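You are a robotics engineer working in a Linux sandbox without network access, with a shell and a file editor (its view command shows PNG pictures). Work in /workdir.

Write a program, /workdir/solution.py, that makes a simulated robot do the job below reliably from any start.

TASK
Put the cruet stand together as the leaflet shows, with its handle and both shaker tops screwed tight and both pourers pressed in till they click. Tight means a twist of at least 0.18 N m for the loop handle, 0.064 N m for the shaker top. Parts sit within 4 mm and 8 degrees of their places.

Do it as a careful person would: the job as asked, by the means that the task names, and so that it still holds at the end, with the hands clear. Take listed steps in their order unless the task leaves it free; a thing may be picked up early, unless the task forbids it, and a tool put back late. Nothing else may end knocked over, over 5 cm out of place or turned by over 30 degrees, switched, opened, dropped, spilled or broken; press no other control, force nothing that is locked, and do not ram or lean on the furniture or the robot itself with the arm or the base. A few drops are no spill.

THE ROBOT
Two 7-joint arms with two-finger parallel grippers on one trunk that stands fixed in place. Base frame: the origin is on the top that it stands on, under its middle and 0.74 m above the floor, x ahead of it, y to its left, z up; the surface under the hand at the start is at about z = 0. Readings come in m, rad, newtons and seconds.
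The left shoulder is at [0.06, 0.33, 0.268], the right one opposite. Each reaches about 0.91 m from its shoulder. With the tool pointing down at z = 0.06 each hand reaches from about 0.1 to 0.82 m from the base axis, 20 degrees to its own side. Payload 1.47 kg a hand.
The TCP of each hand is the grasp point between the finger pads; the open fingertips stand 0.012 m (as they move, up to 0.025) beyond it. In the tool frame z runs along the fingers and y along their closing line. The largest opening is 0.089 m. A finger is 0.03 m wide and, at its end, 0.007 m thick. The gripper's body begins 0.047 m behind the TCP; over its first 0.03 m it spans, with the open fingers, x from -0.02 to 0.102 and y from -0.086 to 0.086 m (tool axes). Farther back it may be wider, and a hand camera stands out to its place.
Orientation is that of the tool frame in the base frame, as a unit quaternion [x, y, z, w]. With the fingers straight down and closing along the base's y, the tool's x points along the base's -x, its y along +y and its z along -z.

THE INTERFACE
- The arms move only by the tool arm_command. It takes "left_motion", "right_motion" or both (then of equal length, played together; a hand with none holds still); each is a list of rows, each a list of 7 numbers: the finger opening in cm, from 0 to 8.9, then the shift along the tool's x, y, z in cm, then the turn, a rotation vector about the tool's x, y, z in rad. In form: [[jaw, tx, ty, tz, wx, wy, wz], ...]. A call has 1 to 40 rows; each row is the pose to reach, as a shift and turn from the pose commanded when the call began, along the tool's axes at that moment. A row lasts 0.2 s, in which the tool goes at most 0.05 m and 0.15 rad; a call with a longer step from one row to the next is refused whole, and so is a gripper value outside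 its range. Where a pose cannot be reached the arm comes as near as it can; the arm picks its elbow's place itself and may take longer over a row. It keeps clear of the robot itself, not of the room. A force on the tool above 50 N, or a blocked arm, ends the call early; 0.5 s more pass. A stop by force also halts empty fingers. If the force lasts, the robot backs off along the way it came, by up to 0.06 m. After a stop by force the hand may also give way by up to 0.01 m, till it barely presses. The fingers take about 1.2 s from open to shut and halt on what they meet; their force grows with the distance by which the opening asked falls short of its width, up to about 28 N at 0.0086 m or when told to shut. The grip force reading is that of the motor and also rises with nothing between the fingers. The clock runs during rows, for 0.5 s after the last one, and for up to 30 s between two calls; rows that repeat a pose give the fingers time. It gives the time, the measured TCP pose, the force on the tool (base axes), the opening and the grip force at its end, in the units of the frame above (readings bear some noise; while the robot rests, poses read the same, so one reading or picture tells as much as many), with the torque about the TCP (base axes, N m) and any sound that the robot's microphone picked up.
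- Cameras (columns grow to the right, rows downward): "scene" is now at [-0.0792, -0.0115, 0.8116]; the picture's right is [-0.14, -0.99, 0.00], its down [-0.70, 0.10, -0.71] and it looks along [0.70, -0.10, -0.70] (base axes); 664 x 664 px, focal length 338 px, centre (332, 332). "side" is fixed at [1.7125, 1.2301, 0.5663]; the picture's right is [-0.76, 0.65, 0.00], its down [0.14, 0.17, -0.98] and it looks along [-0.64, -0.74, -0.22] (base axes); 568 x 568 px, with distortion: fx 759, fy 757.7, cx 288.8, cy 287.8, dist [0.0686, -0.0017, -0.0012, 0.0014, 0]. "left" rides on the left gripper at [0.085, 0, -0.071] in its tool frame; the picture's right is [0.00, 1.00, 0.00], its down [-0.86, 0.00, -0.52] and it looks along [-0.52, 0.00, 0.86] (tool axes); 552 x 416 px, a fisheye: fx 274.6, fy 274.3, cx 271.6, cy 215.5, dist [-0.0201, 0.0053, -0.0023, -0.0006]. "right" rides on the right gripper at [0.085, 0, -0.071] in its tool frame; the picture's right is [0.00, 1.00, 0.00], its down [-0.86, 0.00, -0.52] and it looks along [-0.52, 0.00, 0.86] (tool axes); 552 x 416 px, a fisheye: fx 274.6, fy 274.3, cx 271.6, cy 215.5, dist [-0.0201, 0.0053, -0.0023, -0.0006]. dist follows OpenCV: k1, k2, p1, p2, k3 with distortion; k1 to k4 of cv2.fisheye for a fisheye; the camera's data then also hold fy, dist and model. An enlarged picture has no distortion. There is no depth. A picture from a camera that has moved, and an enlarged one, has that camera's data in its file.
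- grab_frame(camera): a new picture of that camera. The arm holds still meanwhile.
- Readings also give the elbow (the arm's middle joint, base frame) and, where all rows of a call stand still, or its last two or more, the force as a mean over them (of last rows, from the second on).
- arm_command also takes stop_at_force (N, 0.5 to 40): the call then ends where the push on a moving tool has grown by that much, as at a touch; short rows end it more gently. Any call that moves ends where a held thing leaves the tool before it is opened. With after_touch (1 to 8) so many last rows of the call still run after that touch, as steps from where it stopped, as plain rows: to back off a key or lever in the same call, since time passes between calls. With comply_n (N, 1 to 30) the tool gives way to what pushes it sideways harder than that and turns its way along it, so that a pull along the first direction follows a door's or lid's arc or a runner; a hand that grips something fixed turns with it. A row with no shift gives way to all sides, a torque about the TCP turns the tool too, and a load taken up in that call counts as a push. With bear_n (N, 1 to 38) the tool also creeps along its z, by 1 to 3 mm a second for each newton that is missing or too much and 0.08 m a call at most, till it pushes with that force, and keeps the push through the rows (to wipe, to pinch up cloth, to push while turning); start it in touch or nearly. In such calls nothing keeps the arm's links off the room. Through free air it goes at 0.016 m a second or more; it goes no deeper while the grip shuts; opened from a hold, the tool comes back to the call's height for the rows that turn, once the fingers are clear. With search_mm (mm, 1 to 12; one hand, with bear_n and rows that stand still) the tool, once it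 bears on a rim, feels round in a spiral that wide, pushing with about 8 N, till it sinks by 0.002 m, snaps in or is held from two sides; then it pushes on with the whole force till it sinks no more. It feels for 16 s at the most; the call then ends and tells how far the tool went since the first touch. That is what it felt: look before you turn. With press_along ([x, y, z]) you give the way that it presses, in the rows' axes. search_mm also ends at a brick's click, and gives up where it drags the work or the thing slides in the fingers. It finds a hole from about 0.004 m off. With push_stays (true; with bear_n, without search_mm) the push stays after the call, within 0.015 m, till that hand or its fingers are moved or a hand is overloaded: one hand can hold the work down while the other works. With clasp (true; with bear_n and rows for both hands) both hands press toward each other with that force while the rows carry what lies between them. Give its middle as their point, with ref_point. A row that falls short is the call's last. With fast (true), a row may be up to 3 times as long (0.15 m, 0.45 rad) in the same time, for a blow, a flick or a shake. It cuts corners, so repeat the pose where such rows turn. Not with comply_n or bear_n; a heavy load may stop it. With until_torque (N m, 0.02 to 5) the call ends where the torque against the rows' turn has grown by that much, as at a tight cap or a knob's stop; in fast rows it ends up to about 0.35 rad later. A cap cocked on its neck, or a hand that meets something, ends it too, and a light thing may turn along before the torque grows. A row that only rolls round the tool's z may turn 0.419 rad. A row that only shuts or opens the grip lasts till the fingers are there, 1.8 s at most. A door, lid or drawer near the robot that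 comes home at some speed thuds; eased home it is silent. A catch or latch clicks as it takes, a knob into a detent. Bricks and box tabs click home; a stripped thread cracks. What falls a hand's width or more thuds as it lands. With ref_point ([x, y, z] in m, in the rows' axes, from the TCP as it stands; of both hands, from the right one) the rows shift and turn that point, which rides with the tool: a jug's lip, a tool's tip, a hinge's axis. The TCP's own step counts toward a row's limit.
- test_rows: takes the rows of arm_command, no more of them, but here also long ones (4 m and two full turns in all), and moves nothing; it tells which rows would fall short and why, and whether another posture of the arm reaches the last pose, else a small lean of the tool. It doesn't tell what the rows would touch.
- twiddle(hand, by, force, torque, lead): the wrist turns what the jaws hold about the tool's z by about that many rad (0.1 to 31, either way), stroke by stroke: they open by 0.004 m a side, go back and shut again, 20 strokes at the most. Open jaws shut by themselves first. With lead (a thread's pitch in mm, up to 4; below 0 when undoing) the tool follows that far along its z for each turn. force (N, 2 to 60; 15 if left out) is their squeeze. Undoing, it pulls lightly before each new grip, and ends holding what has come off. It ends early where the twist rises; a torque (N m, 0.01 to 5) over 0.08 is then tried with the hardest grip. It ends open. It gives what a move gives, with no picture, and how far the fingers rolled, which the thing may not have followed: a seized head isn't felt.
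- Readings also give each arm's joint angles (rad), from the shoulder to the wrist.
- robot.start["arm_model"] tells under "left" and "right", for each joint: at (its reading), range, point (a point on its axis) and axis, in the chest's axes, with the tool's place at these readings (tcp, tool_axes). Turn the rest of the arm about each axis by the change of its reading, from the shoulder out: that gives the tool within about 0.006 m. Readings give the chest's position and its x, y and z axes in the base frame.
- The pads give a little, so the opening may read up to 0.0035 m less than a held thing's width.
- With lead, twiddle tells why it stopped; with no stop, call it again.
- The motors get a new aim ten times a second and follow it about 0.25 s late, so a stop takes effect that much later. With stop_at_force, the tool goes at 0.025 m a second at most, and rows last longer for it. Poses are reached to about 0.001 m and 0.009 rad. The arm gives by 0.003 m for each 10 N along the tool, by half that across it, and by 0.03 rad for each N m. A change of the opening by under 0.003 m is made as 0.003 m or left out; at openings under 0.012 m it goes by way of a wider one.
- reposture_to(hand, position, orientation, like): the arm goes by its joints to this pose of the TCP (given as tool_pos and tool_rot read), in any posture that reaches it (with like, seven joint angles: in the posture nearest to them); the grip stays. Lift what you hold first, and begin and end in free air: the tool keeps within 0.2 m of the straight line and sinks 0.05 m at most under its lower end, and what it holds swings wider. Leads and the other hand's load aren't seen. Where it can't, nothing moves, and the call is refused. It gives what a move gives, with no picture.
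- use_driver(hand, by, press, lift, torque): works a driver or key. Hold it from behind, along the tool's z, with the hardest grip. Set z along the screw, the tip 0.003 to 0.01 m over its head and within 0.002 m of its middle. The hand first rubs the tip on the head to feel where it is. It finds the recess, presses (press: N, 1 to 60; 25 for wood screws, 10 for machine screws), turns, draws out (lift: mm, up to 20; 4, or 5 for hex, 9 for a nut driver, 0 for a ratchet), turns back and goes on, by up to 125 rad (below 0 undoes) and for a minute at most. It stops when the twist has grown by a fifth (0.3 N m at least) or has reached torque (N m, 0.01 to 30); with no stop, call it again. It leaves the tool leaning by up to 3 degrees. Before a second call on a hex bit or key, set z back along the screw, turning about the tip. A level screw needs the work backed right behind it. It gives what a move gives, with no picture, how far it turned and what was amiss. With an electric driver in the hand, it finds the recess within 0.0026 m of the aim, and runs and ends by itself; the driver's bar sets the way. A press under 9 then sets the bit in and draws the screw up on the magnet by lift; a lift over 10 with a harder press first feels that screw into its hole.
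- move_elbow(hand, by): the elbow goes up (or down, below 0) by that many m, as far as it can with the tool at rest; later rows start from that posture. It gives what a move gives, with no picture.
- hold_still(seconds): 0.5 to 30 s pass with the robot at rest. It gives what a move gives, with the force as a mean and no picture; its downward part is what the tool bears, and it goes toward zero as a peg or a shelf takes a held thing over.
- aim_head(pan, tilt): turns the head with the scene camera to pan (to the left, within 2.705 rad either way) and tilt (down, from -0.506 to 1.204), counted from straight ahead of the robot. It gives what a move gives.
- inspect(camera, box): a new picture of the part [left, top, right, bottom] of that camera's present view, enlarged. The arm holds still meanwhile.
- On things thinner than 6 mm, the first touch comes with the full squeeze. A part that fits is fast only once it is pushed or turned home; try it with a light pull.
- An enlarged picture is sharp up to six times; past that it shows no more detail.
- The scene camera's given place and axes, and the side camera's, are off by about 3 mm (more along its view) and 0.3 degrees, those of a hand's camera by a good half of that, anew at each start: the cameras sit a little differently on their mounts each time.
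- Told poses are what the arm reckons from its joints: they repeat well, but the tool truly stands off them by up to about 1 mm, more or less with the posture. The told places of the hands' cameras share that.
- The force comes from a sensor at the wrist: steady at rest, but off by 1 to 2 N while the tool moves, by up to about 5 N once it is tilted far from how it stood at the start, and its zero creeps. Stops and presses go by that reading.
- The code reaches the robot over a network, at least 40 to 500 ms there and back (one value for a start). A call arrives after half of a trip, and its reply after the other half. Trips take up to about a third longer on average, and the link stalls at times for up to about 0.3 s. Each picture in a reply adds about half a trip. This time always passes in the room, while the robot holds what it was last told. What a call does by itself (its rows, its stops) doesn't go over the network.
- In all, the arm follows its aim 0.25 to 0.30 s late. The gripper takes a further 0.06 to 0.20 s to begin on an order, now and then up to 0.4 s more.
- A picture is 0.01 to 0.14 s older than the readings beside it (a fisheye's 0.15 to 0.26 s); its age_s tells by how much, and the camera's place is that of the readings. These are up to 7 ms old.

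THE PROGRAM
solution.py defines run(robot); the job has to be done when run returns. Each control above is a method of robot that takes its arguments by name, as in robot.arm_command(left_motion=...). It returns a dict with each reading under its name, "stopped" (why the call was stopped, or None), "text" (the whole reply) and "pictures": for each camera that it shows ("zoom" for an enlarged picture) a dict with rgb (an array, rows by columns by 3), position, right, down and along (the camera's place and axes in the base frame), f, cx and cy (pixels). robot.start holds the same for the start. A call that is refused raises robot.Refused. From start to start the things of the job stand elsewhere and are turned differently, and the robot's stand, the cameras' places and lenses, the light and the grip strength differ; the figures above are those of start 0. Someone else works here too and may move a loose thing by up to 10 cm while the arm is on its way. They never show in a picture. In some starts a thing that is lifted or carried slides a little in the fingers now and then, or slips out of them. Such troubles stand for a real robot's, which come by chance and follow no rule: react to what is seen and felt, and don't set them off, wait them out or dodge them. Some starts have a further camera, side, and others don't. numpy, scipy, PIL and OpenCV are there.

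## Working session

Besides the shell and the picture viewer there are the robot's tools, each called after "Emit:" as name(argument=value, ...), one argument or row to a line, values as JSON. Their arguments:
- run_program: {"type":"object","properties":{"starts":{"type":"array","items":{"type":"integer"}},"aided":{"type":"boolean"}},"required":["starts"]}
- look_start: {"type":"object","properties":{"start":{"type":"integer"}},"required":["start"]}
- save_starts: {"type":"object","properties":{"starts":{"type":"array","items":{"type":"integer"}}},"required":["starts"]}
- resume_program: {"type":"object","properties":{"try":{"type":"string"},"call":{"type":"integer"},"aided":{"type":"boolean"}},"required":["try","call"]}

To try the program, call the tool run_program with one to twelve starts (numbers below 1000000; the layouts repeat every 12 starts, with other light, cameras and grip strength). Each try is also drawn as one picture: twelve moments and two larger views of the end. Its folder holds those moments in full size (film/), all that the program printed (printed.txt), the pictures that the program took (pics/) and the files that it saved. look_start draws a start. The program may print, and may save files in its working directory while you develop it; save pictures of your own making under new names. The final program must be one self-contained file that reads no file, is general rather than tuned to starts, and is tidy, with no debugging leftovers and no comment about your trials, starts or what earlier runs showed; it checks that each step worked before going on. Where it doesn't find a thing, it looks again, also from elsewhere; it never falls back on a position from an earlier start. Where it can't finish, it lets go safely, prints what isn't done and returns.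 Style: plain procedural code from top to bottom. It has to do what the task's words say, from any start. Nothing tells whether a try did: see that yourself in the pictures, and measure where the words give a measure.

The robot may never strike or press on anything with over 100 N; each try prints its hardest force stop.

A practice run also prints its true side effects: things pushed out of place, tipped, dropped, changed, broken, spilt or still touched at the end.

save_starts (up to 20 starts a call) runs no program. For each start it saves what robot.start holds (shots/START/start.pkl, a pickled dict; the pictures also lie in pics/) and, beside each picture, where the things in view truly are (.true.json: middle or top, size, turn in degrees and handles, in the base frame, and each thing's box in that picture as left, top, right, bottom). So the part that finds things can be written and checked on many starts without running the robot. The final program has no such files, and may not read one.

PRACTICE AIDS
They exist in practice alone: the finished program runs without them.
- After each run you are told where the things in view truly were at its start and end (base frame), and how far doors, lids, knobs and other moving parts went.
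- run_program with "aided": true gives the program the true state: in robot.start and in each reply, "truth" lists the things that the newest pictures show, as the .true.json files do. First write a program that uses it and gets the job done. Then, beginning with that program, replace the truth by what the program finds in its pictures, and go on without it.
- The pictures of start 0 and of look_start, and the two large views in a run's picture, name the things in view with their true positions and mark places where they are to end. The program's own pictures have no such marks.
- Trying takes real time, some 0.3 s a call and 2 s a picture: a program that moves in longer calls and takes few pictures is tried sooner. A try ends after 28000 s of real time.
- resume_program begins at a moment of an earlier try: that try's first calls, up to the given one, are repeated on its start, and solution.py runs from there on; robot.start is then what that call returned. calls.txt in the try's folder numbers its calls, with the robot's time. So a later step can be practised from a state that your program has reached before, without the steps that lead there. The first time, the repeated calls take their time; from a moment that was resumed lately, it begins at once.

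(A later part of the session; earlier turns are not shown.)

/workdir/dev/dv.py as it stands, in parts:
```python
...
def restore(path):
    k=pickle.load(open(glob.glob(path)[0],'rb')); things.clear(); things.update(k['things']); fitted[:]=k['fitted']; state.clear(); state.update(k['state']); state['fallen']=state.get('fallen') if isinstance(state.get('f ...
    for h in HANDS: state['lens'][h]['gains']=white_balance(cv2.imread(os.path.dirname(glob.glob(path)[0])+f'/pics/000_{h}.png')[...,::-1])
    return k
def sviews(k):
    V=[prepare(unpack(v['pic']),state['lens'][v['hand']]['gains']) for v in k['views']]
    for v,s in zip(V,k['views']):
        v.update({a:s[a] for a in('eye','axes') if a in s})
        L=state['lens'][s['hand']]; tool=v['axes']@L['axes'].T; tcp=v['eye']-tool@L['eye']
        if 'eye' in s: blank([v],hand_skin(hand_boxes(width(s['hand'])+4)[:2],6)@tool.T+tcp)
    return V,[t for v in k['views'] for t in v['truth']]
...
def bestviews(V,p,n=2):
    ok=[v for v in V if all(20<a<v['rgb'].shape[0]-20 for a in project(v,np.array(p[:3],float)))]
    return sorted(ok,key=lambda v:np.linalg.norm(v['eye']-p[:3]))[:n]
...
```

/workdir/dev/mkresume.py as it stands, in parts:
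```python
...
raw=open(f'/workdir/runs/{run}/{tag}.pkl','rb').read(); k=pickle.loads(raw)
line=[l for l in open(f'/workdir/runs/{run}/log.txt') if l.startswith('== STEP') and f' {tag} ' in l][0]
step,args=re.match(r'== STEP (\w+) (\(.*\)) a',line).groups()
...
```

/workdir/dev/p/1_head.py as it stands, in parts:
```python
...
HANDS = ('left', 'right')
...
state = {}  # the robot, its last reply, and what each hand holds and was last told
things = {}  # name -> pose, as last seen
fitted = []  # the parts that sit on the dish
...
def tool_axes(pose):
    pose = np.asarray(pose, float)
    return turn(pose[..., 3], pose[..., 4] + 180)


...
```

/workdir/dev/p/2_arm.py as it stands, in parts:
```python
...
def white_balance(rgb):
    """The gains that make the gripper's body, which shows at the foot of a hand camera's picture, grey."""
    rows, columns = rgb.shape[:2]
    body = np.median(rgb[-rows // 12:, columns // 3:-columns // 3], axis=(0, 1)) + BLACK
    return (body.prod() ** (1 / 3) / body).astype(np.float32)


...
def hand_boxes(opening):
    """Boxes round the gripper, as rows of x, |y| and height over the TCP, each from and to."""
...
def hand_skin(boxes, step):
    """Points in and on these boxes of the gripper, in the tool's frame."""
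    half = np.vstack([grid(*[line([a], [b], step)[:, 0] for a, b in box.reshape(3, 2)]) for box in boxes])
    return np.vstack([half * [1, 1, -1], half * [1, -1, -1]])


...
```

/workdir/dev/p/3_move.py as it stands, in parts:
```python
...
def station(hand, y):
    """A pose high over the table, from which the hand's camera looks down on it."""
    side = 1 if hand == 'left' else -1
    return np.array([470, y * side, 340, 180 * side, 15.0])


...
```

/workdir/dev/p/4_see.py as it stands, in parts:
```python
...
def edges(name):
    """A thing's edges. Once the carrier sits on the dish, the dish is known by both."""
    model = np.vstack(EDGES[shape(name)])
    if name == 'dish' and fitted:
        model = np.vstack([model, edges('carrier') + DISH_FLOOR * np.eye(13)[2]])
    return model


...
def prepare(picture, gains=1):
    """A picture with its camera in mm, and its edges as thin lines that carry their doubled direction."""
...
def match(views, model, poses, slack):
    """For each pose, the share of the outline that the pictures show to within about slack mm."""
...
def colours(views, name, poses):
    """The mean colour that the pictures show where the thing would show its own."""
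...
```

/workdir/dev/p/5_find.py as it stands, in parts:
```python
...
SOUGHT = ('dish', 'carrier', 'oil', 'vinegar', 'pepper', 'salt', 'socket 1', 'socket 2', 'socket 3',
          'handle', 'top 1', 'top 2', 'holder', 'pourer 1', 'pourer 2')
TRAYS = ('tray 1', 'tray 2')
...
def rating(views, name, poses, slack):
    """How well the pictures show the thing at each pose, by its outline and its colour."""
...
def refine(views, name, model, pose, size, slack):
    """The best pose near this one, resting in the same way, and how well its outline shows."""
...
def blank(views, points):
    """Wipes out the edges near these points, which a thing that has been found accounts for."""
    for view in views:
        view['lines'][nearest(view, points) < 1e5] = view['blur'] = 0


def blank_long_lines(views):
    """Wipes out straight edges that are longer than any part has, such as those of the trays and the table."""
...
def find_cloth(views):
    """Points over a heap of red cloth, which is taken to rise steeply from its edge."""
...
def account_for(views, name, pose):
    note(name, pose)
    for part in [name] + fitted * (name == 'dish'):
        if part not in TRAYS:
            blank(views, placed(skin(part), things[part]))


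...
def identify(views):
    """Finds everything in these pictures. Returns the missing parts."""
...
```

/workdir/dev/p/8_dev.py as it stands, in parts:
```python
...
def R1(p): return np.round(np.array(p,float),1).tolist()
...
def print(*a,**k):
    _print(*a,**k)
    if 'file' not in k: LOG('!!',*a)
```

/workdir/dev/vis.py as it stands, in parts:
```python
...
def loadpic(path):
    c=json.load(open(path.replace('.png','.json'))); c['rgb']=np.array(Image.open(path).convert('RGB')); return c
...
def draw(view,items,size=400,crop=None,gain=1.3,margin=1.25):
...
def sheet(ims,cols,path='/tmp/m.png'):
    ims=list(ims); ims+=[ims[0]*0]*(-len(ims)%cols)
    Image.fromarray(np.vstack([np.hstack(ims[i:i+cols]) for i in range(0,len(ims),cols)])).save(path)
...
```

```bash
cd /workdir && cat > dev/offl.py <<'EOF'
"""offline survey from an unaided run's pictures"""
exec(open('/workdir/dev/dv.py').read())
def offline(run, first, like):
    k=restore(like); things.clear(); fitted.clear(); state['doubts']=[]; state['cloth']=np.zeros((0,3))
    G={h:white_balance(cv2.imread(f'/workdir/runs/{run}/pics/000_{h}.png')[...,::-1]) for h in HANDS}
    fs=[f for f in sorted(glob.glob(f'/workdir/runs/{run}/pics/*_zoom.png')) if int(f[-12:-9])>=first][:24]
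    V=[]
    for i,f in enumerate(fs):
        h=HANDS[i//12]; v=prepare(loadpic(f),G[h]); L=state['lens'][h]
        tool=tool_axes(station(h,100)); tcp=v['eye']-tool@L['eye']
        blank([v],hand_skin(hand_boxes(93)[:2],6)@tool.T+tcp); V.append(v)
    return V
EOF
cat > /tmp/a.py <<'EOF'
exec(open('/workdir/dev/offl.py').read())
V=offline('069_start150',12,'/workdir/runs/070_start150/s002.pkl')
_s=search
def search(views,name):
    p,r=_s(views,name); print(name,R1(p),round(r,2)); return p,r
_scan=scan
def scan(views,name,poses,step):
    p,r=_scan(views,name,poses,step)
    if name=='holder':
        print('   scan',R1(p),round(r,2),'match',match(views,edges(name),p[None],1),'col',colours(views,name,p[None]))
        q=refine(views,name,edges(name),np.array([584.8,251.8,4,0,0]),2,1)[0]
        print('   true',R1(q),rating(views,name,q[None],1),match(views,edges(name),q[None],1),colours(views,name,q[None]))
        ims=[draw(v,[(edges(name),x)],300,margin=2.2) for x in (p,q) for v in bestviews(views,x,3)]
        S.extend(ims)
    return p,r
S=[]
print(identify(V)); sheet(S,6)
EOF
time python3 /tmp/a.py
```

```text
tray 1 [484.8, -346.2, 0.0, 170.4, 0.0] 0.91
tray 2 [492.2, 328.0, 0.0, 179.0, 0.0] 0.87
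dish [562.8, -33.9, 0.0, 0.0, 0.0] 0.76
carrier [427.5, -318.1, 4.0, 80.7, 0.0] 0.76
oil [597.8, -289.8, 4.0, 0.0, 0.0] 0.65
vinegar [390.5, 260.8, 4.0, 0.0, 0.0] 0.57
pepper [584.8, -369.5, 4.0, 0.0, 0.0] 0.71
salt [491.0, 258.5, 4.0, 0.0, 0.0] 0.74
socket 1 [474.2, 404.2, 4.0, 0.0, 0.0] 0.87
socket 2 [394.2, 406.0, 4.0, 0.0, 0.0] 0.85
handle [513.5, -432.8, 4.0, 350.6, 0.0] 0.6
top 1 [481.8, 348.2, 4.0, 0.0, 0.0] 0.73
top 2 [609.2, 335.2, 4.0, 0.0, 0.0] 0.65
   scan [581.2, 251.5, 4.0, 0.0, 0.0] 0.42 match [0.42] col [[0.16 0.29 4.14]]
   true [581.0, 251.6, 4.0, 0.0, 0.0] [0.42] [0.42] [[0.16 0.29 4.13]]
   scan [474.2, -657.7, 14.0, 178.1, 90.0] 0.44 match [0.44] col [[0.04 0.11 4.19]]
   true [581.0, 251.6, 4.0, 0.0, 0.0] [0.42] [0.42] [[0.16 0.29 4.13]]
holder [581.2, 251.5, 4.0, 0.0, 0.0] 0.42
pourer 1 [461.7, 493.3, 8.2, 234.8, 78.0] 0.68
pourer 2 [415.1, 340.5, 16.0, 211.9, 90.0] 0.6
[]
real	1m29.358s
user	2m24.882s
sys	0m0.627s
```

View /tmp/m.png

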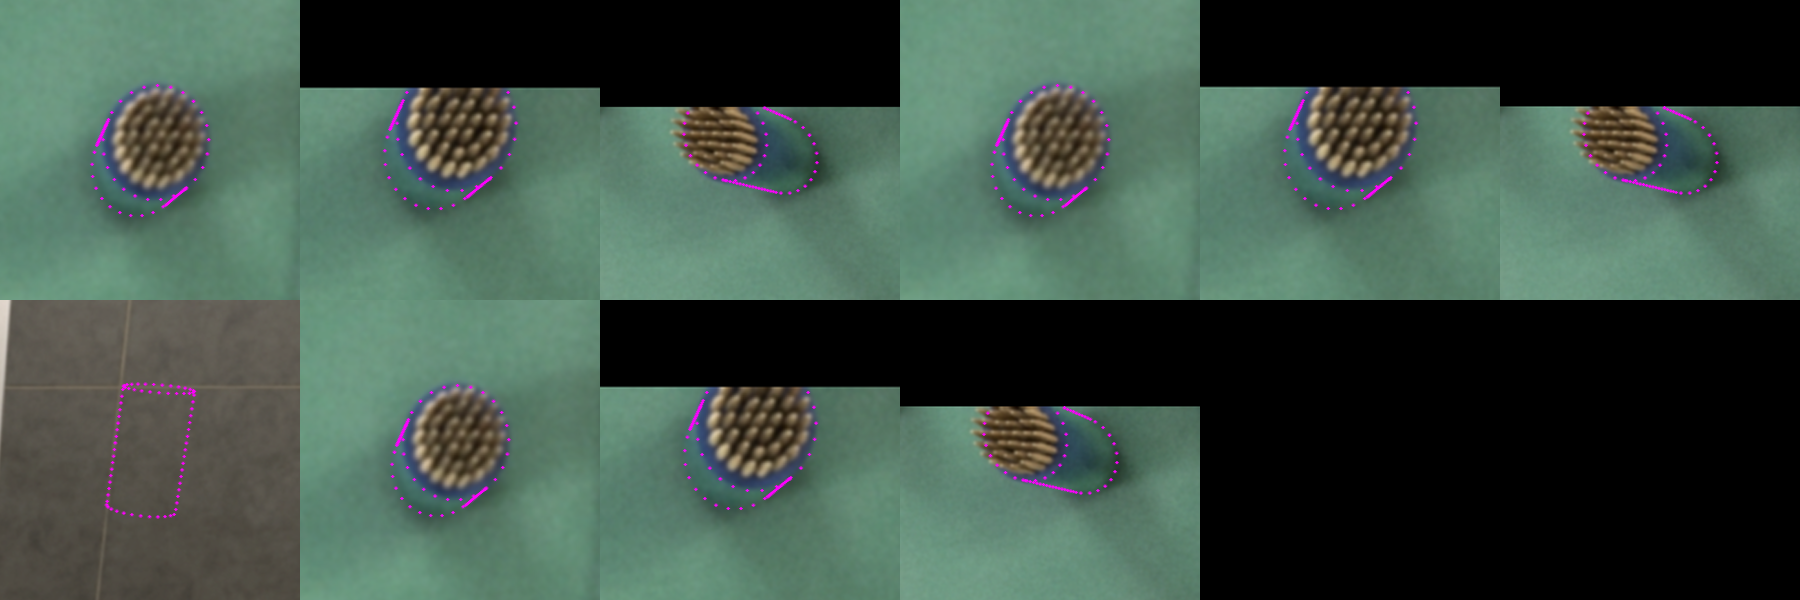

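```bash
cd /workdir && python3 - <<'EOF'
import glob,re,numpy as np,collections
R=collections.defaultdict(list)
for f in sorted(glob.glob('runs/0[4-7]*/log.txt')):
    if not glob.glob(f[:-7]+'s002.pkl'): continue
    for l in open(f):
        if 'SURVEY' in l: break
        m=re.match(r'\s+search (.*) ([-\d.]+)',l)
        if m: R[m[1]].append((float(m[2]),f[5:-8]))
for n,v in R.items():
    v=sorted(v); print(f'{n:9s}',len(v),np.percentile([a for a,_ in v],[10,50,90]).round(2),' '.join(f'{a}:{b.replace("_start","/")}' for a,b in v[:4]))
print(len(glob.glob('runs/*/s002.pkl')), sorted({int(f.split('start')[1].split('/')[0]) for f in glob.glob('runs/*/s002.pkl')}))
EOF
```

```text
tray 1    92 [0.81 0.89 0.93] 0.74:044/40 0.75:047/71 0.77:045/67 0.77:046/67
tray 2    92 [0.71 0.82 0.89] 0.66:040/37 0.67:044/37 0.68:044/44 0.68:047/71
dish      92 [0.79 0.86 0.9 ] 0.74:058/124 0.75:060/124 0.76:070/150 0.77:044/40
carrier   92 [0.79 0.84 0.89] 0.72:058/121 0.74:059/131 0.75:044/44 0.75:070/149
oil       92 [0.55 0.66 0.73] 0.43:040/37 0.51:047/68 0.51:058/124 0.51:065/140
vinegar   92 [0.52 0.59 0.67] 0.26:040/37 0.42:040/38 0.48:052/111 0.48:056/118
pepper    92 [0.66 0.74 0.79] 0.39:040/37 0.59:047/72 0.6:058/124 0.6:065/140
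salt      92 [0.64 0.72 0.79] 0.35:040/37 0.54:040/38 0.62:058/124 0.62:060/124
socket 1  92 [0.76 0.87 0.92] 0.56:040/37 0.67:044/50 0.69:055/113 0.71:046/64
socket 2  92 [0.71 0.8  0.88] 0.52:040/37 0.63:055/113 0.66:044/50 0.66:046/64
handle    92 [0.48 0.55 0.62] 0.41:044/44 0.43:065/140 0.44:055/116 0.46:044/40
top 1     92 [0.59 0.7  0.79] 0.34:040/37 0.49:056/118 0.5:055/118 0.57:040/38
top 2     92 [0.53 0.62 0.71] 0.39:040/37 0.4:055/118 0.42:056/118 0.48:052/106
holder    92 [0.43 0.5  0.58] 0.16:040/37 0.36:040/38 0.4:055/118 0.41:056/118
pourer 1  92 [0.51 0.62 0.7 ] 0.28:040/37 0.41:044/50 0.46:040/38 0.46:056/118
pourer 2  92 [0.45 0.55 0.62] 0.28:040/37 0.39:060/124 0.4:044/50 0.41:058/124
123 [0, 1, 2, 3, 4, 5, 6, 7, 8, 9, 10, 11, 25, 27, 28, 29, 30, 31, 32, 34, 35, 36, 37, 38, 39, 40, 41, 42, 43, 44, 45, 46, 47, 50, 57, 60, 61, 62, 63, 64, 65, 66, 67, 68, 69, 70, 71, 72, 73, 75, 79, 101, 103, 106, 108, 109, 110, 111, 112, 113, 114, 115, 116, 117, 118, 119, 120, 121, 122, 123, 124, 125, 126, 127, 128, 129, 130, 131, 132, 133, 134, 135, 136, 137, 140, 141, 143, 144, 149, 150]
```

```bash
cd /workdir && cat > dev/false.py <<'EOF'
"""best false candidates on a saved first survey, with all true things blanked"""
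import sys
exec(open('/workdir/dev/dv.py').read())
cv2.setNumThreads(1)
run=sys.argv[1]; k=restore(f'/workdir/runs/{run}/s002.pkl'); V,T=sviews(k); state['doubts']=[]
found={}
for l in open(f'/workdir/runs/{run}/log.txt').read().split('SURVEY s002')[1].split('\n')[1:18]:
    if l.startswith('       '): found[l[:l.index('[')].strip()]=np.array(eval(l[l.index('['):l.index(']')+1]))
state['cloth']=find_cloth(V)
if len(state['cloth']): blank(V,state['cloth']*[1,1,0])
for n in TRAYS: things[n]=found[n]
blank_long_lines(V); true={}
for n in SOUGHT:
    if n in found:
        true[n]=rating(V,n,refine(V,n,edges(n),found[n],1,1)[0][None],1)[0]; account_for(V,n,found[n])
out=[]; ys=[things[t][1] for t in TRAYS]
for n in ('handle','top 2','holder','pourer 2'):
    keep=things.pop(n); p,r=search(V,n); things[n]=keep
    out.append(f'{n} {true[n]:.2f}/{r:.2f} [{p[0]-max(things[t][0] for t in TRAYS):.0f} {max(min(ys)-p[1],p[1]-max(ys)):.0f}{"RL"[int(p[1]>0)]} t{p[4]:.0f}]')
print(run[4:].replace('start',''),' | '.join(out))
EOF
ls -d runs/05[2589]*/s002.pkl runs/065*/s002.pkl runs/070*/s002.pkl | cut -d/ -f2 > /tmp/runs.txt; wc -l /tmp/runs.txt
export OMP_NUM_THREADS=1 OPENBLAS_NUM_THREADS=1; time (cat /tmp/runs.txt | xargs -P2 -n1 python3 dev/false.py > /tmp/false0.txt 2>&1); sort /tmp/false0.txt
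```

```text
40 /tmp/runs.txt
Still running in the background as job /tmp/bash_jobs.1000/e284c5672b42 (pid 9526).
```

```bash
cd /workdir; cat /tmp/bash_jobs.1000/e284c5672b42/rc; sort /tmp/false0.txt | cut -c1-400 | head -60; wc -l dev/p/*
```

```text
                       ~~~~~~~^^^^^^^^^^^^^^^^^^^^^^^^^^^^^^^^^
                       ~~~~~~~^^^^^^^^^^^^^^^^^^^^^^^^^^^^^^^^^
                       ~~~~~~~^^^^^^^^^^^^^^^^^^^^^^^^^^^^^^^^^
                       ~~~~~~~^^^^^^^^^^^^^^^^^^^^^^^^^^^^^^^^^
                       ~~~~~~~^^^^^^^^^^^^^^^^^^^^^^^^^^^^^^^^^
                       ~~~~~~~^^^^^^^^^^^^^^^^^^^^^^^^^^^^^^^^^
                       ~~~~~~~^^^^^^^^^^^^^^^^^^^^^^^^^^^^^^^^^
                       ~~~~~~~^^^^^^^^^^^^^^^^^^^^^^^^^^^^^^^^^
    run=sys.argv[1]; k=restore(f'/workdir/runs/{run}/s002.pkl'); V,T=sviews(k); state['doubts']=[]
    run=sys.argv[1]; k=restore(f'/workdir/runs/{run}/s002.pkl'); V,T=sviews(k); state['doubts']=[]
    run=sys.argv[1]; k=restore(f'/workdir/runs/{run}/s002.pkl'); V,T=sviews(k); state['doubts']=[]
    run=sys.argv[1]; k=restore(f'/workdir/runs/{run}/s002.pkl'); V,T=sviews(k); state['doubts']=[]
    run=sys.argv[1]; k=restore(f'/workdir/runs/{run}/s002.pkl'); V,T=sviews(k); state['doubts']=[]
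    run=sys.argv[1]; k=restore(f'/workdir/runs/{run}/s002.pkl'); V,T=sviews(k); state['doubts']=[]
    run=sys.argv[1]; k=restore(f'/workdir/runs/{run}/s002.pkl'); V,T=sviews(k); state['doubts']=[]
    run=sys.argv[1]; k=restore(f'/workdir/runs/{run}/s002.pkl'); V,T=sviews(k); state['doubts']=[]
  File "/workdir/dev/false.py", line 5, in <module>
  File "/workdir/dev/false.py", line 5, in <module>
  File "/workdir/dev/false.py", line 5, in <module>
  File "/workdir/dev/false.py", line 5, in <module>
  File "/workdir/dev/false.py", line 5, in <module>
  File "/workdir/dev/false.py", line 5, in <module>
  File "/workdir/dev/false.py", line 5, in <module>
  File "/workdir/dev/false.py", line 5, in <module>
  File "<string>", line 10, in restore
  File "<string>", line 10, in restore
  File "<string>", line 10, in restore
  File "<string>", line 10, in restore
  File "<string>", line 10, in restore
  File "<string>", line 10, in restore
  File "<string>", line 10, in restore
  File "<string>", line 10, in restore
113 handle 0.61/0.22 [-42 121L t0] | top 2 0.55/0.19 [-147 316L t90] | holder 0.45/0.30 [214 -25R t0] | pourer 2 0.45/0.16 [-88 138R t98]
114 handle 0.55/0.35 [-90 134L t0] | top 2 0.58/0.40 [-2 274R t90] | holder 0.57/0.40 [-18 309R t90] | pourer 2 0.53/0.30 [-28 302R t90]
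115 handle 0.54/0.32 [-79 179L t0] | top 2 0.70/0.38 [-9 423R t90] | holder 0.69/0.36 [-160 462R t90] | pourer 2 0.70/0.33 [-21 144L t89]
116 handle 0.44/0.33 [100 124L t0] | top 2 0.65/0.25 [-216 -221R t73] | holder 0.57/0.26 [144 146L t104] | pourer 2 0.57/0.26 [69 135L t76]
117 handle 0.54/0.23 [-128 108R t0] | top 2 0.62/0.34 [-214 -224R t63] | holder 0.50/0.27 [-230 -249R t98] | pourer 2 0.56/0.22 [-106 146L t70]
118 handle 0.48/0.27 [-12 52R t0] | top 2 0.40/0.17 [-146 406L t0] | holder 0.40/0.19 [210 -31R t0] | pourer 2 0.42/0.22 [-191 119R t105]
119 handle 0.59/0.28 [96 131L t0] | top 2 0.70/0.38 [-19 285R t90] | holder 0.58/0.40 [-21 288R t90] | pourer 2 0.60/0.31 [-43 297R t90]
120 handle 0.49/0.22 [-32 125L t0] | top 2 0.67/0.16 [-149 309L t90] | holder 0.57/0.22 [212 -18R t0] | pourer 2 0.63/0.23 [-84 125L t87]
121 handle 0.52/0.35 [-87 181L t0] | top 2 0.61/0.35 [-22 410R t90] | holder 0.51/0.37 [-143 483R t90] | pourer 2 0.61/0.25 [-60 422R t90]
122 handle 0.59/0.26 [-116 101R t0] | top 2 0.60/0.20 [-40 158L t0] | holder 0.49/0.18 [-94 453L t90] | pourer 2 0.46/0.21 [65 135L t95]
123 handle 0.56/0.22 [98 123L t0] | top 2 0.56/0.21 [-60 156L t0] | holder 0.52/0.26 [225 -44R t0] | pourer 2 0.55/0.20 [-86 131L t90]
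124 handle 0.46/0.25 [-108 119R t0] | top 2 0.56/0.19 [-131 409L t0] | holder 0.51/0.27 [224 14R t0] | pourer 2 0.41/0.21 [-168 158R t97]
125 handle 0.62/0.21 [-63 116L t0] | top 2 0.61/0.21 [-72 -303R t94] | holder 0.51/0.29 [212 -25R t0] | pourer 2 0.45/0.19 [-184 148R t113]
126 handle 0.54/0.32 [-92 134L t0] | top 2 0.64/0.39 [-2 274R t90] | holder 0.50/0.40 [-18 309R t90] | pourer 2 0.57/0.28 [-39 286R t90]
Traceback (most recent call last):
Traceback (most recent call last):
Traceback (most recent call last):
Traceback (most recent call last):
Traceback (most recent call last):
Traceback (most recent call last):
Traceback (most recent call last):
Traceback (most recent call last):
TypeError: 'NoneType' object is not subscriptable
TypeError: 'NoneType' object is not subscriptable
TypeError: 'NoneType' object is not subscriptable
TypeError: 'NoneType' object is not subscriptable
TypeError: 'NoneType' object is not subscriptable
TypeError: 'NoneType' object is not subscriptable
  147 dev/p/1_head.py
  206 dev/p/2_arm.py
  196 dev/p/3_move.py
  207 dev/p/4_see.py
  282 dev/p/5_find.py
  571 dev/p/6_task.py
   40 dev/p/7_run.py
   97 dev/p/8_dev.py
   17 dev/p/9_drop.py
   14 dev/p/9_exp.py
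    9 dev/p/9_resume.py
    9 dev/p/9_slide.py
 1795 totalcat: /tmp/bash_jobs.1000/e284c5672b42/rc: No such file or directory
```

```bash
cd /workdir; cat dev/p/5_find.py; cat dev/false.py; cat dev/offl.py
```

```text
# ---------------------------------------------------------------- finding things

# The ways in which a thing can rest, as (height of its foot, tilt); the usual way comes first.
RESTS = {'cruet': [(0, 0), (21, 90)], 'shaker': [(0, 0), (16, 90)], 'holder': [(0, 0), (14, 90)],
         'top': [(0, 0), (16, 90), (18, 180)], 'pourer': [(12, 90), (0, 0)], 'handle': [(0, 0), (10.5, 93)]}
# The ways in which a fallen thing may lean on others, as (height of its lowest point, tilt).
LEANS = np.vstack([grid([0, 9], [30, 45, 60, 75, 105, 120, 135]), grid([33], [75, 90, 105])])
MIDDLE = {'cruet': 40, 'shaker': 28, 'holder': 28, 'handle': 48, 'top': 9, 'pourer': 18}
# The things to look for. The plainest come first, and then no longer mislead the search for the others.
SOUGHT = ('dish', 'carrier', 'oil', 'vinegar', 'pepper', 'salt', 'socket 1', 'socket 2', 'socket 3',
          'handle', 'top 1', 'top 2', 'holder', 'pourer 1', 'pourer 2')
TRAYS = ('tray 1', 'tray 2')


def middle(name, poses):
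    poses = np.asarray(poses)
    return poses[..., :3] + MIDDLE.get(shape(name), 10) * turn(poses[..., 3], poses[..., 4])[..., 2]


def is_round(name, tilt):
    """Whether the thing looks the same at any yaw."""
    turns = shape(name) in ('carrier', 'handle', 'tray', 'leaflet') or name == 'dish' and fitted
    return not turns and not 5 < tilt < 175


def doubt(name):
    """Notes that the thing may not be where it was seen."""
    state['doubts'].append((name, middle(name, things[name])))


def doubts(name, poses):
    """By how much these poses of the thing are marked down for earlier doubts."""
    near = [np.linalg.norm(middle(name, poses) - place, axis=-1) < 15 for doubted, place in state['doubts'] if doubted == name]
    return 0.12 * sum(near)


def rating(views, name, poses, slack):
    """How well the pictures show the thing at each pose, by its outline and its colour."""
    rates = match(views, edges(name), poses, slack)
    if name.split()[0] in COLOUR:
        gap = np.linalg.norm((colours(views, name, poses) - COLOUR[name.split()[0]]) / [0.15, 0.3, 0.5], axis=1)
        rates -= (0.4 if shape(name) in ('tray', 'shaker') else 0.12) * np.clip(gap - 1.2, 0, 3)
    if name == 'handle':  # it stands in a socket on a tray, and hardly anywhere else
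        rates -= 0.1 * ((floor(poses) != TRAY_FLOOR) & (poses[:, 4] < 5))
    return rates


def leans(name, pose):
    """Whether a thing that does not stand lies across something."""
    if not 5 < pose[4] < 175:
        return False
    points = obstacles(name)
    axis = placed(line((0, 0, 0), (0, 0, skin(name)[:, 2].max()), 3), pose)
    return cKDTree(points[points[:, 2] > 10, :2]).query(axis[:, :2])[0].min() < 6


def refine(views, name, model, pose, size, slack):
    """The best pose near this one, resting in the same way, and how well its outline shows."""
    moves = [[1, 0, 0, 0, 0], [0, 1, 0, 0, 0]]
    if not is_round(name, pose[4]):
        by = 0.4 if shape(name) in ('tray', 'leaflet') else 1.5
        moves.append([*np.cross(middle(name, pose) - pose[:3], [0, 0, np.radians(by)]), by, 0])
    if leans(name, pose):
        moves.append([*(-MIDDLE[shape(name)] * np.radians(3) * turn(*pose[3:])[:, 0]), 0, 3])
    elif 5 < pose[4] < 175:
        height, tilt = min(RESTS[shape(name)], key=lambda rest: abs(rest[1] - 90))
        pose = np.array([*pose[:2], floor(middle(name, pose)) + height, pose[3], tilt])
    return climb(lambda poses, step: match(views, model, poses, max(step, slack)), pose, moves, size, slack / 4)


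def scan(views, name, poses, step):
    """The best pose near any of these, which lie about step apart, and its rating."""
    model = edges(name)
    for thin, keep in ((len(model) // 24 | 1, max(3000, len(poses) // 30)), (len(model) // 70 | 1, 1500)):
        rates = [match(views, model[::thin], part, step * 0.6) for part in np.array_split(poses, 1 + len(poses) // 80000)]
        poses = poses[np.argsort(-np.concatenate(rates))[:keep]]
    rates = rating(views, name, poses, step * 0.6)
    found = []
    for _ in range(8):
        best = poses[np.argmax(rates)]
        found.append(refine(views, name, model, best, step / 2, step / 4)[0])
        rates[(np.linalg.norm(poses[:, :3] - best[:3], axis=1) < 2.5 * step) & (np.abs(wrap(poses[:, 3] - best[3])) < 25)] = -1
    rates = rating(views, name, np.array(found), step / 4) - doubts(name, np.array(found))
    return found[np.argmax(rates)], rates.max()


def search_among(views, name, places, rests, step, favour):
    """The best pose of the thing at any of these places, resting in any of these ways, and its rating plus the favour."""
    yaws = np.arange(0, 180, 4) if shape(name) == 'tray' else np.arange(0, 360, 12)
    poses = np.vstack([grid([0], [0], [height], [0] if is_round(name, tilt) else yaws, [tilt]) for height, tilt in rests])
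    poses[:, :2] -= middle(name, poses)[:, :2]
    pose, rate = scan(views, name, (places[:, None] + poses).reshape(-1, 5), step) if len(places) else (None, 0)
    return pose, rate + favour


def search(views, name):
    """Searches for the thing in each way that it can rest: round where it was last, then on the whole table."""
    step = {'tray': 12, 'dish': 6, 'carrier': 5}.get(shape(name), 4)
    places = grid(np.arange(340, 770, step), np.arange(-680, 720, step), [0], [0], [0])
    trays = np.array([pose for other, pose in things.items() if shape(other) == 'tray' and other != name])
    if shape(name) == 'tray' and len(trays):
        places = places[np.linalg.norm(places[:, :2] - trays[0, :2], axis=1) > 200]
    elif len(trays):
        places = places[places[:, 0] < trays[:, 0].max() + 190]
        places[:, 2] = floor(places) * (name != 'dish')
    if len(state['cloth']):
        places = places[cKDTree(state['cloth'][:, :2]).query(places[:, :2])[0] > 5]
    rests, found = RESTS.get(shape(name), [(0, 0)]), []
    if name in things and shape(name) in RESTS:
        near = places[np.linalg.norm(places[:, :2] - state['fallen'].get(name, things[name][:2]), axis=1) < 130]
        beside = near[cKDTree(obstacles(name)[:, :2]).query(near[:, :2])[0] < 25]
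        leaning = [(base - (skin(name) @ turn(0, tilt)[2]).min(), tilt) for base, tilt in LEANS]
        found = [search_among(views, name, near, [rest], step, 0.12) for rest in rests]
        found.append(search_among(views, name, beside, leaning, step, 0.09))
    enough = 0.6 if found else 0.5
    for rest in rests:
        if not any(rate > enough for _, rate in found):
            found.append(search_among(views, name, places, [rest], step, 0 if rest == rests[0] else -0.05))
    return max(found, key=lambda item: item[1])


def note(name, pose):
    """Notes where a thing is. It takes along what sits on it."""
    old = things.get(name, pose)
    by = pose[3] - old[3]
    for part in things.keys() & PARTS:
        offset = things[part][:3] - old[:3]
        if offset[2] > 3 and np.linalg.norm(offset[:2]) < (75 if name == 'dish' else 8):
            things[part] = np.array([*placed(offset, [*pose[:3], by, 0]), things[part][3] + by, things[part][4]])
    things[name] = pose


def blank(views, points):
    """Wipes out the edges near these points, which a thing that has been found accounts for."""
    for view in views:
        view['lines'][nearest(view, points) < 1e5] = view['blur'] = 0


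def blank_long_lines(views):
    """Wipes out straight edges that are longer than any part has, such as those of the trays and the table."""
    detector = cv2.createLineSegmentDetector(cv2.LSD_REFINE_NONE, 0.5)
    for view in views:
        for channel in cv2.split(np.uint8(15 * np.sqrt(view['rgb'] + 8.0))):
            found = detector.detect(channel)[0]
            for a, b in [] if found is None else found.reshape(-1, 2, 2).round().astype(int):
                if np.linalg.norm(b - a) > len(channel) / 3:
                    cv2.line(view['lines'], a.tolist(), b.tolist(), (0, 0), 5)
        view['blur'] = 0


def find_cloth(views):
    """Points over a heap of red cloth, which is taken to rise steeply from its edge."""
    xs, ys = np.arange(250, 800, 6), np.arange(-800, 1000, 6)
    places = grid(xs, ys, [0], [0], [0])
    colour = cv2.GaussianBlur(colours(views, 'cloth', places).reshape(len(xs), len(ys), 3), (0, 0), 1.5)
    red = ((colour[..., 0] > 0.31) & (colour[..., 1] < 0.28)).astype(np.uint8)
    red = cv2.morphologyEx(red, cv2.MORPH_OPEN, cv2.getStructuringElement(cv2.MORPH_ELLIPSE, (13, 13)))
    places[:, 2] = np.minimum(7 * cv2.distanceTransform(red, cv2.DIST_L2, 3).ravel(), 140)
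    return places[places[:, 2] > 0, :3]


def find_leaflet():
    """The leaflet stands next to the arms; the head's camera looks down on it."""
    call('aim_head', pan=0, tilt=1.2)
    rows, columns = state['robot'].start['pictures']['scene']['rgb'].shape[:2]
    box = [columns // 5, rows // 5, columns * 4 // 5, rows * 4 // 5]
    view = prepare(call('inspect', camera='scene', box=box)['pictures']['zoom'])
    poses = grid(np.arange(100, 320, 8), np.arange(-400, 400, 8), [0], np.arange(-20, 21, 2), [0])
    pose, rate = scan([view], 'leaflet', poses, 8)
    if rate > 0.3:
        things['leaflet'] = pose


def account_for(views, name, pose):
    note(name, pose)
    for part in [name] + fitted * (name == 'dish'):
        if part not in TRAYS:
            blank(views, placed(skin(part), things[part]))


def check_or_search(views, names):
    """Checks that each of these things is where it was, and searches for the others. Returns the missing ones."""
    unknown, missing = [], []
    for name in names:
        known = name in things and name not in (state['loose'], *state['fallen']) and not doubts(name, things[name])
        pose, rate = refine(views, name, edges(name), things[name], 2, 1) if known else (None, 0)
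        account_for(views, name, pose) if rate > 0.4 else unknown.append(name)
    for name in unknown:
        pose, rate = search(views, name)
        if name == state['loose']:  # these pictures do not tell a part in its seat from that seat
            seat = things[name] if seated(name) else seat_pose(name)
            pose, rate = max((pose, rate), (seat, max(0.31, 0.6 - doubts(name, seat))), key=lambda item: item[1])
        account_for(views, name, pose) if rate > 0.3 else missing.append(name)
    return missing


def identify(views):
    """Finds everything in these pictures. Returns the missing parts."""
    state['cloth'] = find_cloth(views)
    if len(state['cloth']):
        blank(views, state['cloth'] * [1, 1, 0])
    check_or_search(views, TRAYS)
    blank_long_lines(views)
    names = [name for name in SOUGHT if name not in fitted and (name != 'socket 3' or name in things)]
    return [name for name in check_or_search(views, names) if name in PARTS]


def fingers(hand):
    """Points on the hand's fingers, in the base frame."""
    tcp, tool = measured(hand)
    return hand_skin(hand_boxes(width(hand) + 4)[:2], 6) @ tool.T + tcp


def survey():
    """Looks down on the table with both hands. What is not found is looked for again from elsewhere."""
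    if 'leaflet' not in things:
        find_leaflet()
    for shift in ([0, 0, 0, 0, 0], [50, 40, -30, 0, 0], [-30, -40, 0, 0, 10]):
        views = []
        for hand in HANDS:
            use(hand)
            for y in (100, 290, 480):
                travel(hand, station(hand, y) + shift)
                for x, aside in grid([455, 620], [-120, 120]):
                    views.append(photo(hand, np.array([x, state['pose'][hand][1] + aside, 0]), 135))
                    blank(views[-1:], fingers(hand))
        missing = identify(views)
        if not missing:
            return
    raise RuntimeError(f'the {missing[0]} is nowhere to be seen')


def locate(view, name, pose, cover):
    """The pose of a thing in a close picture, near the given one, and its rating."""
    model = in_sight(view, edges(name), pose, cover)
    shifts = np.arange(-8, 9, 2)
    poses = pose + grid(shifts, shifts, [0], [0] if is_round(name, pose[4]) else np.arange(-12, 13, 3), [0])
    rates = match([view], model, poses, 1.2) - 0.015 * seated(name) * np.linalg.norm(poses[:, :2] - pose[:2], axis=1)
    return refine([view], name, model, poses[np.argmax(rates)], 1, 0.4)


def look(hand, name):
    """Finds a thing exactly, in a close picture of where it should be. Returns the picture, and whether it is beyond doubt."""
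    view = photo(hand, middle(name, things[name]), 110 if name in ('dish', 'carrier') else 68)
    tcp, tool = measured(hand)
    held = state['held'][hand]
    others = obstacles(name, held and held['name'], name == 'dish' and 'carrier')
    cover = np.vstack([others, fingers(hand), load(hand) @ tool.T + tcp])
    pose, rate = locate(view, name, things[name], cover)
    if shape(name) == 'top' and is_round(name, pose[4]) and not seated(name):
        flipped = np.array([*placed(np.array([0, 0, 18]), pose), pose[3], 180 - pose[4]])
        flipped, better = locate(view, name, flipped, cover)
        if better > max(rate + 0.1, 0.4):
            things[name] = flipped
            raise RuntimeError(f'the {name} lies the other way up')
    if rate < 0.3:
        doubt(name)
        raise RuntimeError(f'the {name} is not where it should be')
    note(name, pose)
    if rate > 0.45:
        state['doubts'] = [(other, place) for other, place in state['doubts']
                           if other != name or np.linalg.norm(place - middle(name, pose)) > 15]
    return view, rate > 0.45


def calibrate(hand):
    """Looks at the dish from three sides. The part of its place that turns with the hand is the camera's error."""
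    use(hand)
    terms, places = [], []
    for yaw in middle_yaw(hand, things['dish']) + np.array([-110, 0, 110]):
        travel(hand, [*things['dish'][:2], 150, yaw, 0])
        views = [look(hand, 'dish')[0]]
        pose, _ = climb(lambda poses, step: match(views, edges('dish'), poses, step), things['dish'], np.eye(5)[:3], 2)
        places += list(pose[:3])
        terms += list(np.hstack([np.eye(3)[:, :2], -measured(hand)[1]]))
    fit = np.linalg.lstsq(terms, places, rcond=None)[0]
    if np.abs(terms @ fit - places).max() > 1.5:
        raise RuntimeError('the dish has moved between the pictures')
    state['lens'][hand]['eye'] += fit[2:]
    things['dish'][:2] = fit[:2]
"""best false candidates on a saved first survey, with all true things blanked"""
import sys
exec(open('/workdir/dev/dv.py').read())
cv2.setNumThreads(1)
run=sys.argv[1]; k=restore(f'/workdir/runs/{run}/s002.pkl'); V,T=sviews(k); state['doubts']=[]
found={}
for l in open(f'/workdir/runs/{run}/log.txt').read().split('SURVEY s002')[1].split('\n')[1:18]:
    if l.startswith('       '): found[l[:l.index('[')].strip()]=np.array(eval(l[l.index('['):l.index(']')+1]))
state['cloth']=find_cloth(V)
if len(state['cloth']): blank(V,state['cloth']*[1,1,0])
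for n in TRAYS: things[n]=found[n]
blank_long_lines(V); true={}
for n in SOUGHT:
    if n in found:
        true[n]=rating(V,n,refine(V,n,edges(n),found[n],1,1)[0][None],1)[0]; account_for(V,n,found[n])
out=[]; ys=[things[t][1] for t in TRAYS]
for n in ('handle','top 2','holder','pourer 2'):
    keep=things.pop(n); p,r=search(V,n); things[n]=keep
    out.append(f'{n} {true[n]:.2f}/{r:.2f} [{p[0]-max(things[t][0] for t in TRAYS):.0f} {max(min(ys)-p[1],p[1]-max(ys)):.0f}{"RL"[int(p[1]>0)]} t{p[4]:.0f}]')
print(run[4:].replace('start',''),' | '.join(out))
"""offline survey from an unaided run's pictures"""
exec(open('/workdir/dev/dv.py').read())
def offline(run, first, like):
    k=restore(like); things.clear(); fitted.clear(); state['doubts']=[]; state['cloth']=np.zeros((0,3))
    G={h:white_balance(cv2.imread(f'/workdir/runs/{run}/pics/000_{h}.png')[...,::-1]) for h in HANDS}
    fs=[f for f in sorted(glob.glob(f'/workdir/runs/{run}/pics/*_zoom.png')) if int(f[-12:-9])>=first][:24]
    V=[]
    for i,f in enumerate(fs):
        h=HANDS[i//12]; v=prepare(loadpic(f),G[h]); L=state['lens'][h]
        tool=tool_axes(station(h,100)); tcp=v['eye']-tool@L['eye']
        blank([v],hand_skin(hand_boxes(93)[:2],6)@tool.T+tcp); V.append(v)
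    return V
```

```bash
cd /workdir; ps aux | grep false.py | head; cat /tmp/runs.txt | tr '\n' ' '; grep -v -E 'Traceback|File|TypeError|run=sys|~~~' /tmp/false0.txt | cut -c1-300
```

```text
agent     9534  0.0  0.0   3528  2412 ?        S    02:21   0:00 xargs -P2 -n1 python3 dev/false.py
agent     9718  0.0  0.0   4324  2696 ?        S    02:31   0:00 grep false.py
052_start101 052_start103 052_start106 052_start108 052_start109 052_start110 052_start111 052_start112 055_start113 055_start114 055_start115 055_start116 055_start117 055_start118 055_start119 055_start120 058_start121 058_start122 058_start123 058_start124 058_start125 058_start126 058_start127 058_start128 059_start129 059_start130 059_start131 059_start132 059_start133 059_start134 059_start135 059_start136 065_start135 065_start137 065_start140 065_start141 065_start143 065_start144 070_start149 070_start150 [ WARN:0@1.012] global loadsave.cpp:275 findDecoder imread_('/workdir/runs/052_start103/pics/000_left.png'): can't open/read file: check file path/integrity
[ WARN:0@1.033] global loadsave.cpp:275 findDecoder imread_('/workdir/runs/052_start101/pics/000_left.png'): can't open/read file: check file path/integrity
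[ WARN:0@0.338] global loadsave.cpp:275 findDecoder imread_('/workdir/runs/052_start108/pics/000_left.png'): can't open/read file: check file path/integrity
[ WARN:0@0.851] global loadsave.cpp:275 findDecoder imread_('/workdir/runs/052_start106/pics/000_left.png'): can't open/read file: check file path/integrity
[ WARN:0@0.343] global loadsave.cpp:275 findDecoder imread_('/workdir/runs/052_start109/pics/000_left.png'): can't open/read file: check file path/integrity
[ WARN:0@0.344] global loadsave.cpp:275 findDecoder imread_('/workdir/runs/052_start110/pics/000_left.png'): can't open/read file: check file path/integrity
[ WARN:0@0.576] global loadsave.cpp:275 findDecoder imread_('/workdir/runs/052_start111/pics/000_left.png'): can't open/read file: check file path/integrity
[ WARN:0@0.318] global loadsave.cpp:275 findDecoder imread_('/workdir/runs/052_start112/pics/000_left.png'): can't open/read file: check file path/integrity
114 handle 0.55/0.35 [-90 134L t0] | top 2 0.58/0.40 [-2 274R t90] | holder 0.57/0.40 [-18 309R t90] | pourer 2 0.53/0.30 [-28 302R t90]
113 handle 0.61/0.22 [-42 121L t0] | top 2 0.55/0.19 [-147 316L t90] | holder 0.45/0.30 [214 -25R t0] | pourer 2 0.45/0.16 [-88 138R t98]
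115 handle 0.54/0.32 [-79 179L t0] | top 2 0.70/0.38 [-9 423R t90] | holder 0.69/0.36 [-160 462R t90] | pourer 2 0.70/0.33 [-21 144L t89]
116 handle 0.44/0.33 [100 124L t0] | top 2 0.65/0.25 [-216 -221R t73] | holder 0.57/0.26 [144 146L t104] | pourer 2 0.57/0.26 [69 135L t76]
117 handle 0.54/0.23 [-128 108R t0] | top 2 0.62/0.34 [-214 -224R t63] | holder 0.50/0.27 [-230 -249R t98] | pourer 2 0.56/0.22 [-106 146L t70]
118 handle 0.48/0.27 [-12 52R t0] | top 2 0.40/0.17 [-146 406L t0] | holder 0.40/0.19 [210 -31R t0] | pourer 2 0.42/0.22 [-191 119R t105]
119 handle 0.59/0.28 [96 131L t0] | top 2 0.70/0.38 [-19 285R t90] | holder 0.58/0.40 [-21 288R t90] | pourer 2 0.60/0.31 [-43 297R t90]
120 handle 0.49/0.22 [-32 125L t0] | top 2 0.67/0.16 [-149 309L t90] | holder 0.57/0.22 [212 -18R t0] | pourer 2 0.63/0.23 [-84 125L t87]
121 handle 0.52/0.35 [-87 181L t0] | top 2 0.61/0.35 [-22 410R t90] | holder 0.51/0.37 [-143 483R t90] | pourer 2 0.61/0.25 [-60 422R t90]
122 handle 0.59/0.26 [-116 101R t0] | top 2 0.60/0.20 [-40 158L t0] | holder 0.49/0.18 [-94 453L t90] | pourer 2 0.46/0.21 [65 135L t95]
123 handle 0.56/0.22 [98 123L t0] | top 2 0.56/0.21 [-60 156L t0] | holder 0.52/0.26 [225 -44R t0] | pourer 2 0.55/0.20 [-86 131L t90]
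124 handle 0.46/0.25 [-108 119R t0] | top 2 0.56/0.19 [-131 409L t0] | holder 0.51/0.27 [224 14R t0] | pourer 2 0.41/0.21 [-168 158R t97]
125 handle 0.62/0.21 [-63 116L t0] | top 2 0.61/0.21 [-72 -303R t94] | holder 0.51/0.29 [212 -25R t0] | pourer 2 0.45/0.19 [-184 148R t113]
126 handle 0.54/0.32 [-92 134L t0] | top 2 0.64/0.39 [-2 274R t90] | holder 0.50/0.40 [-18 309R t90] | pourer 2 0.57/0.28 [-39 286R t90]
```

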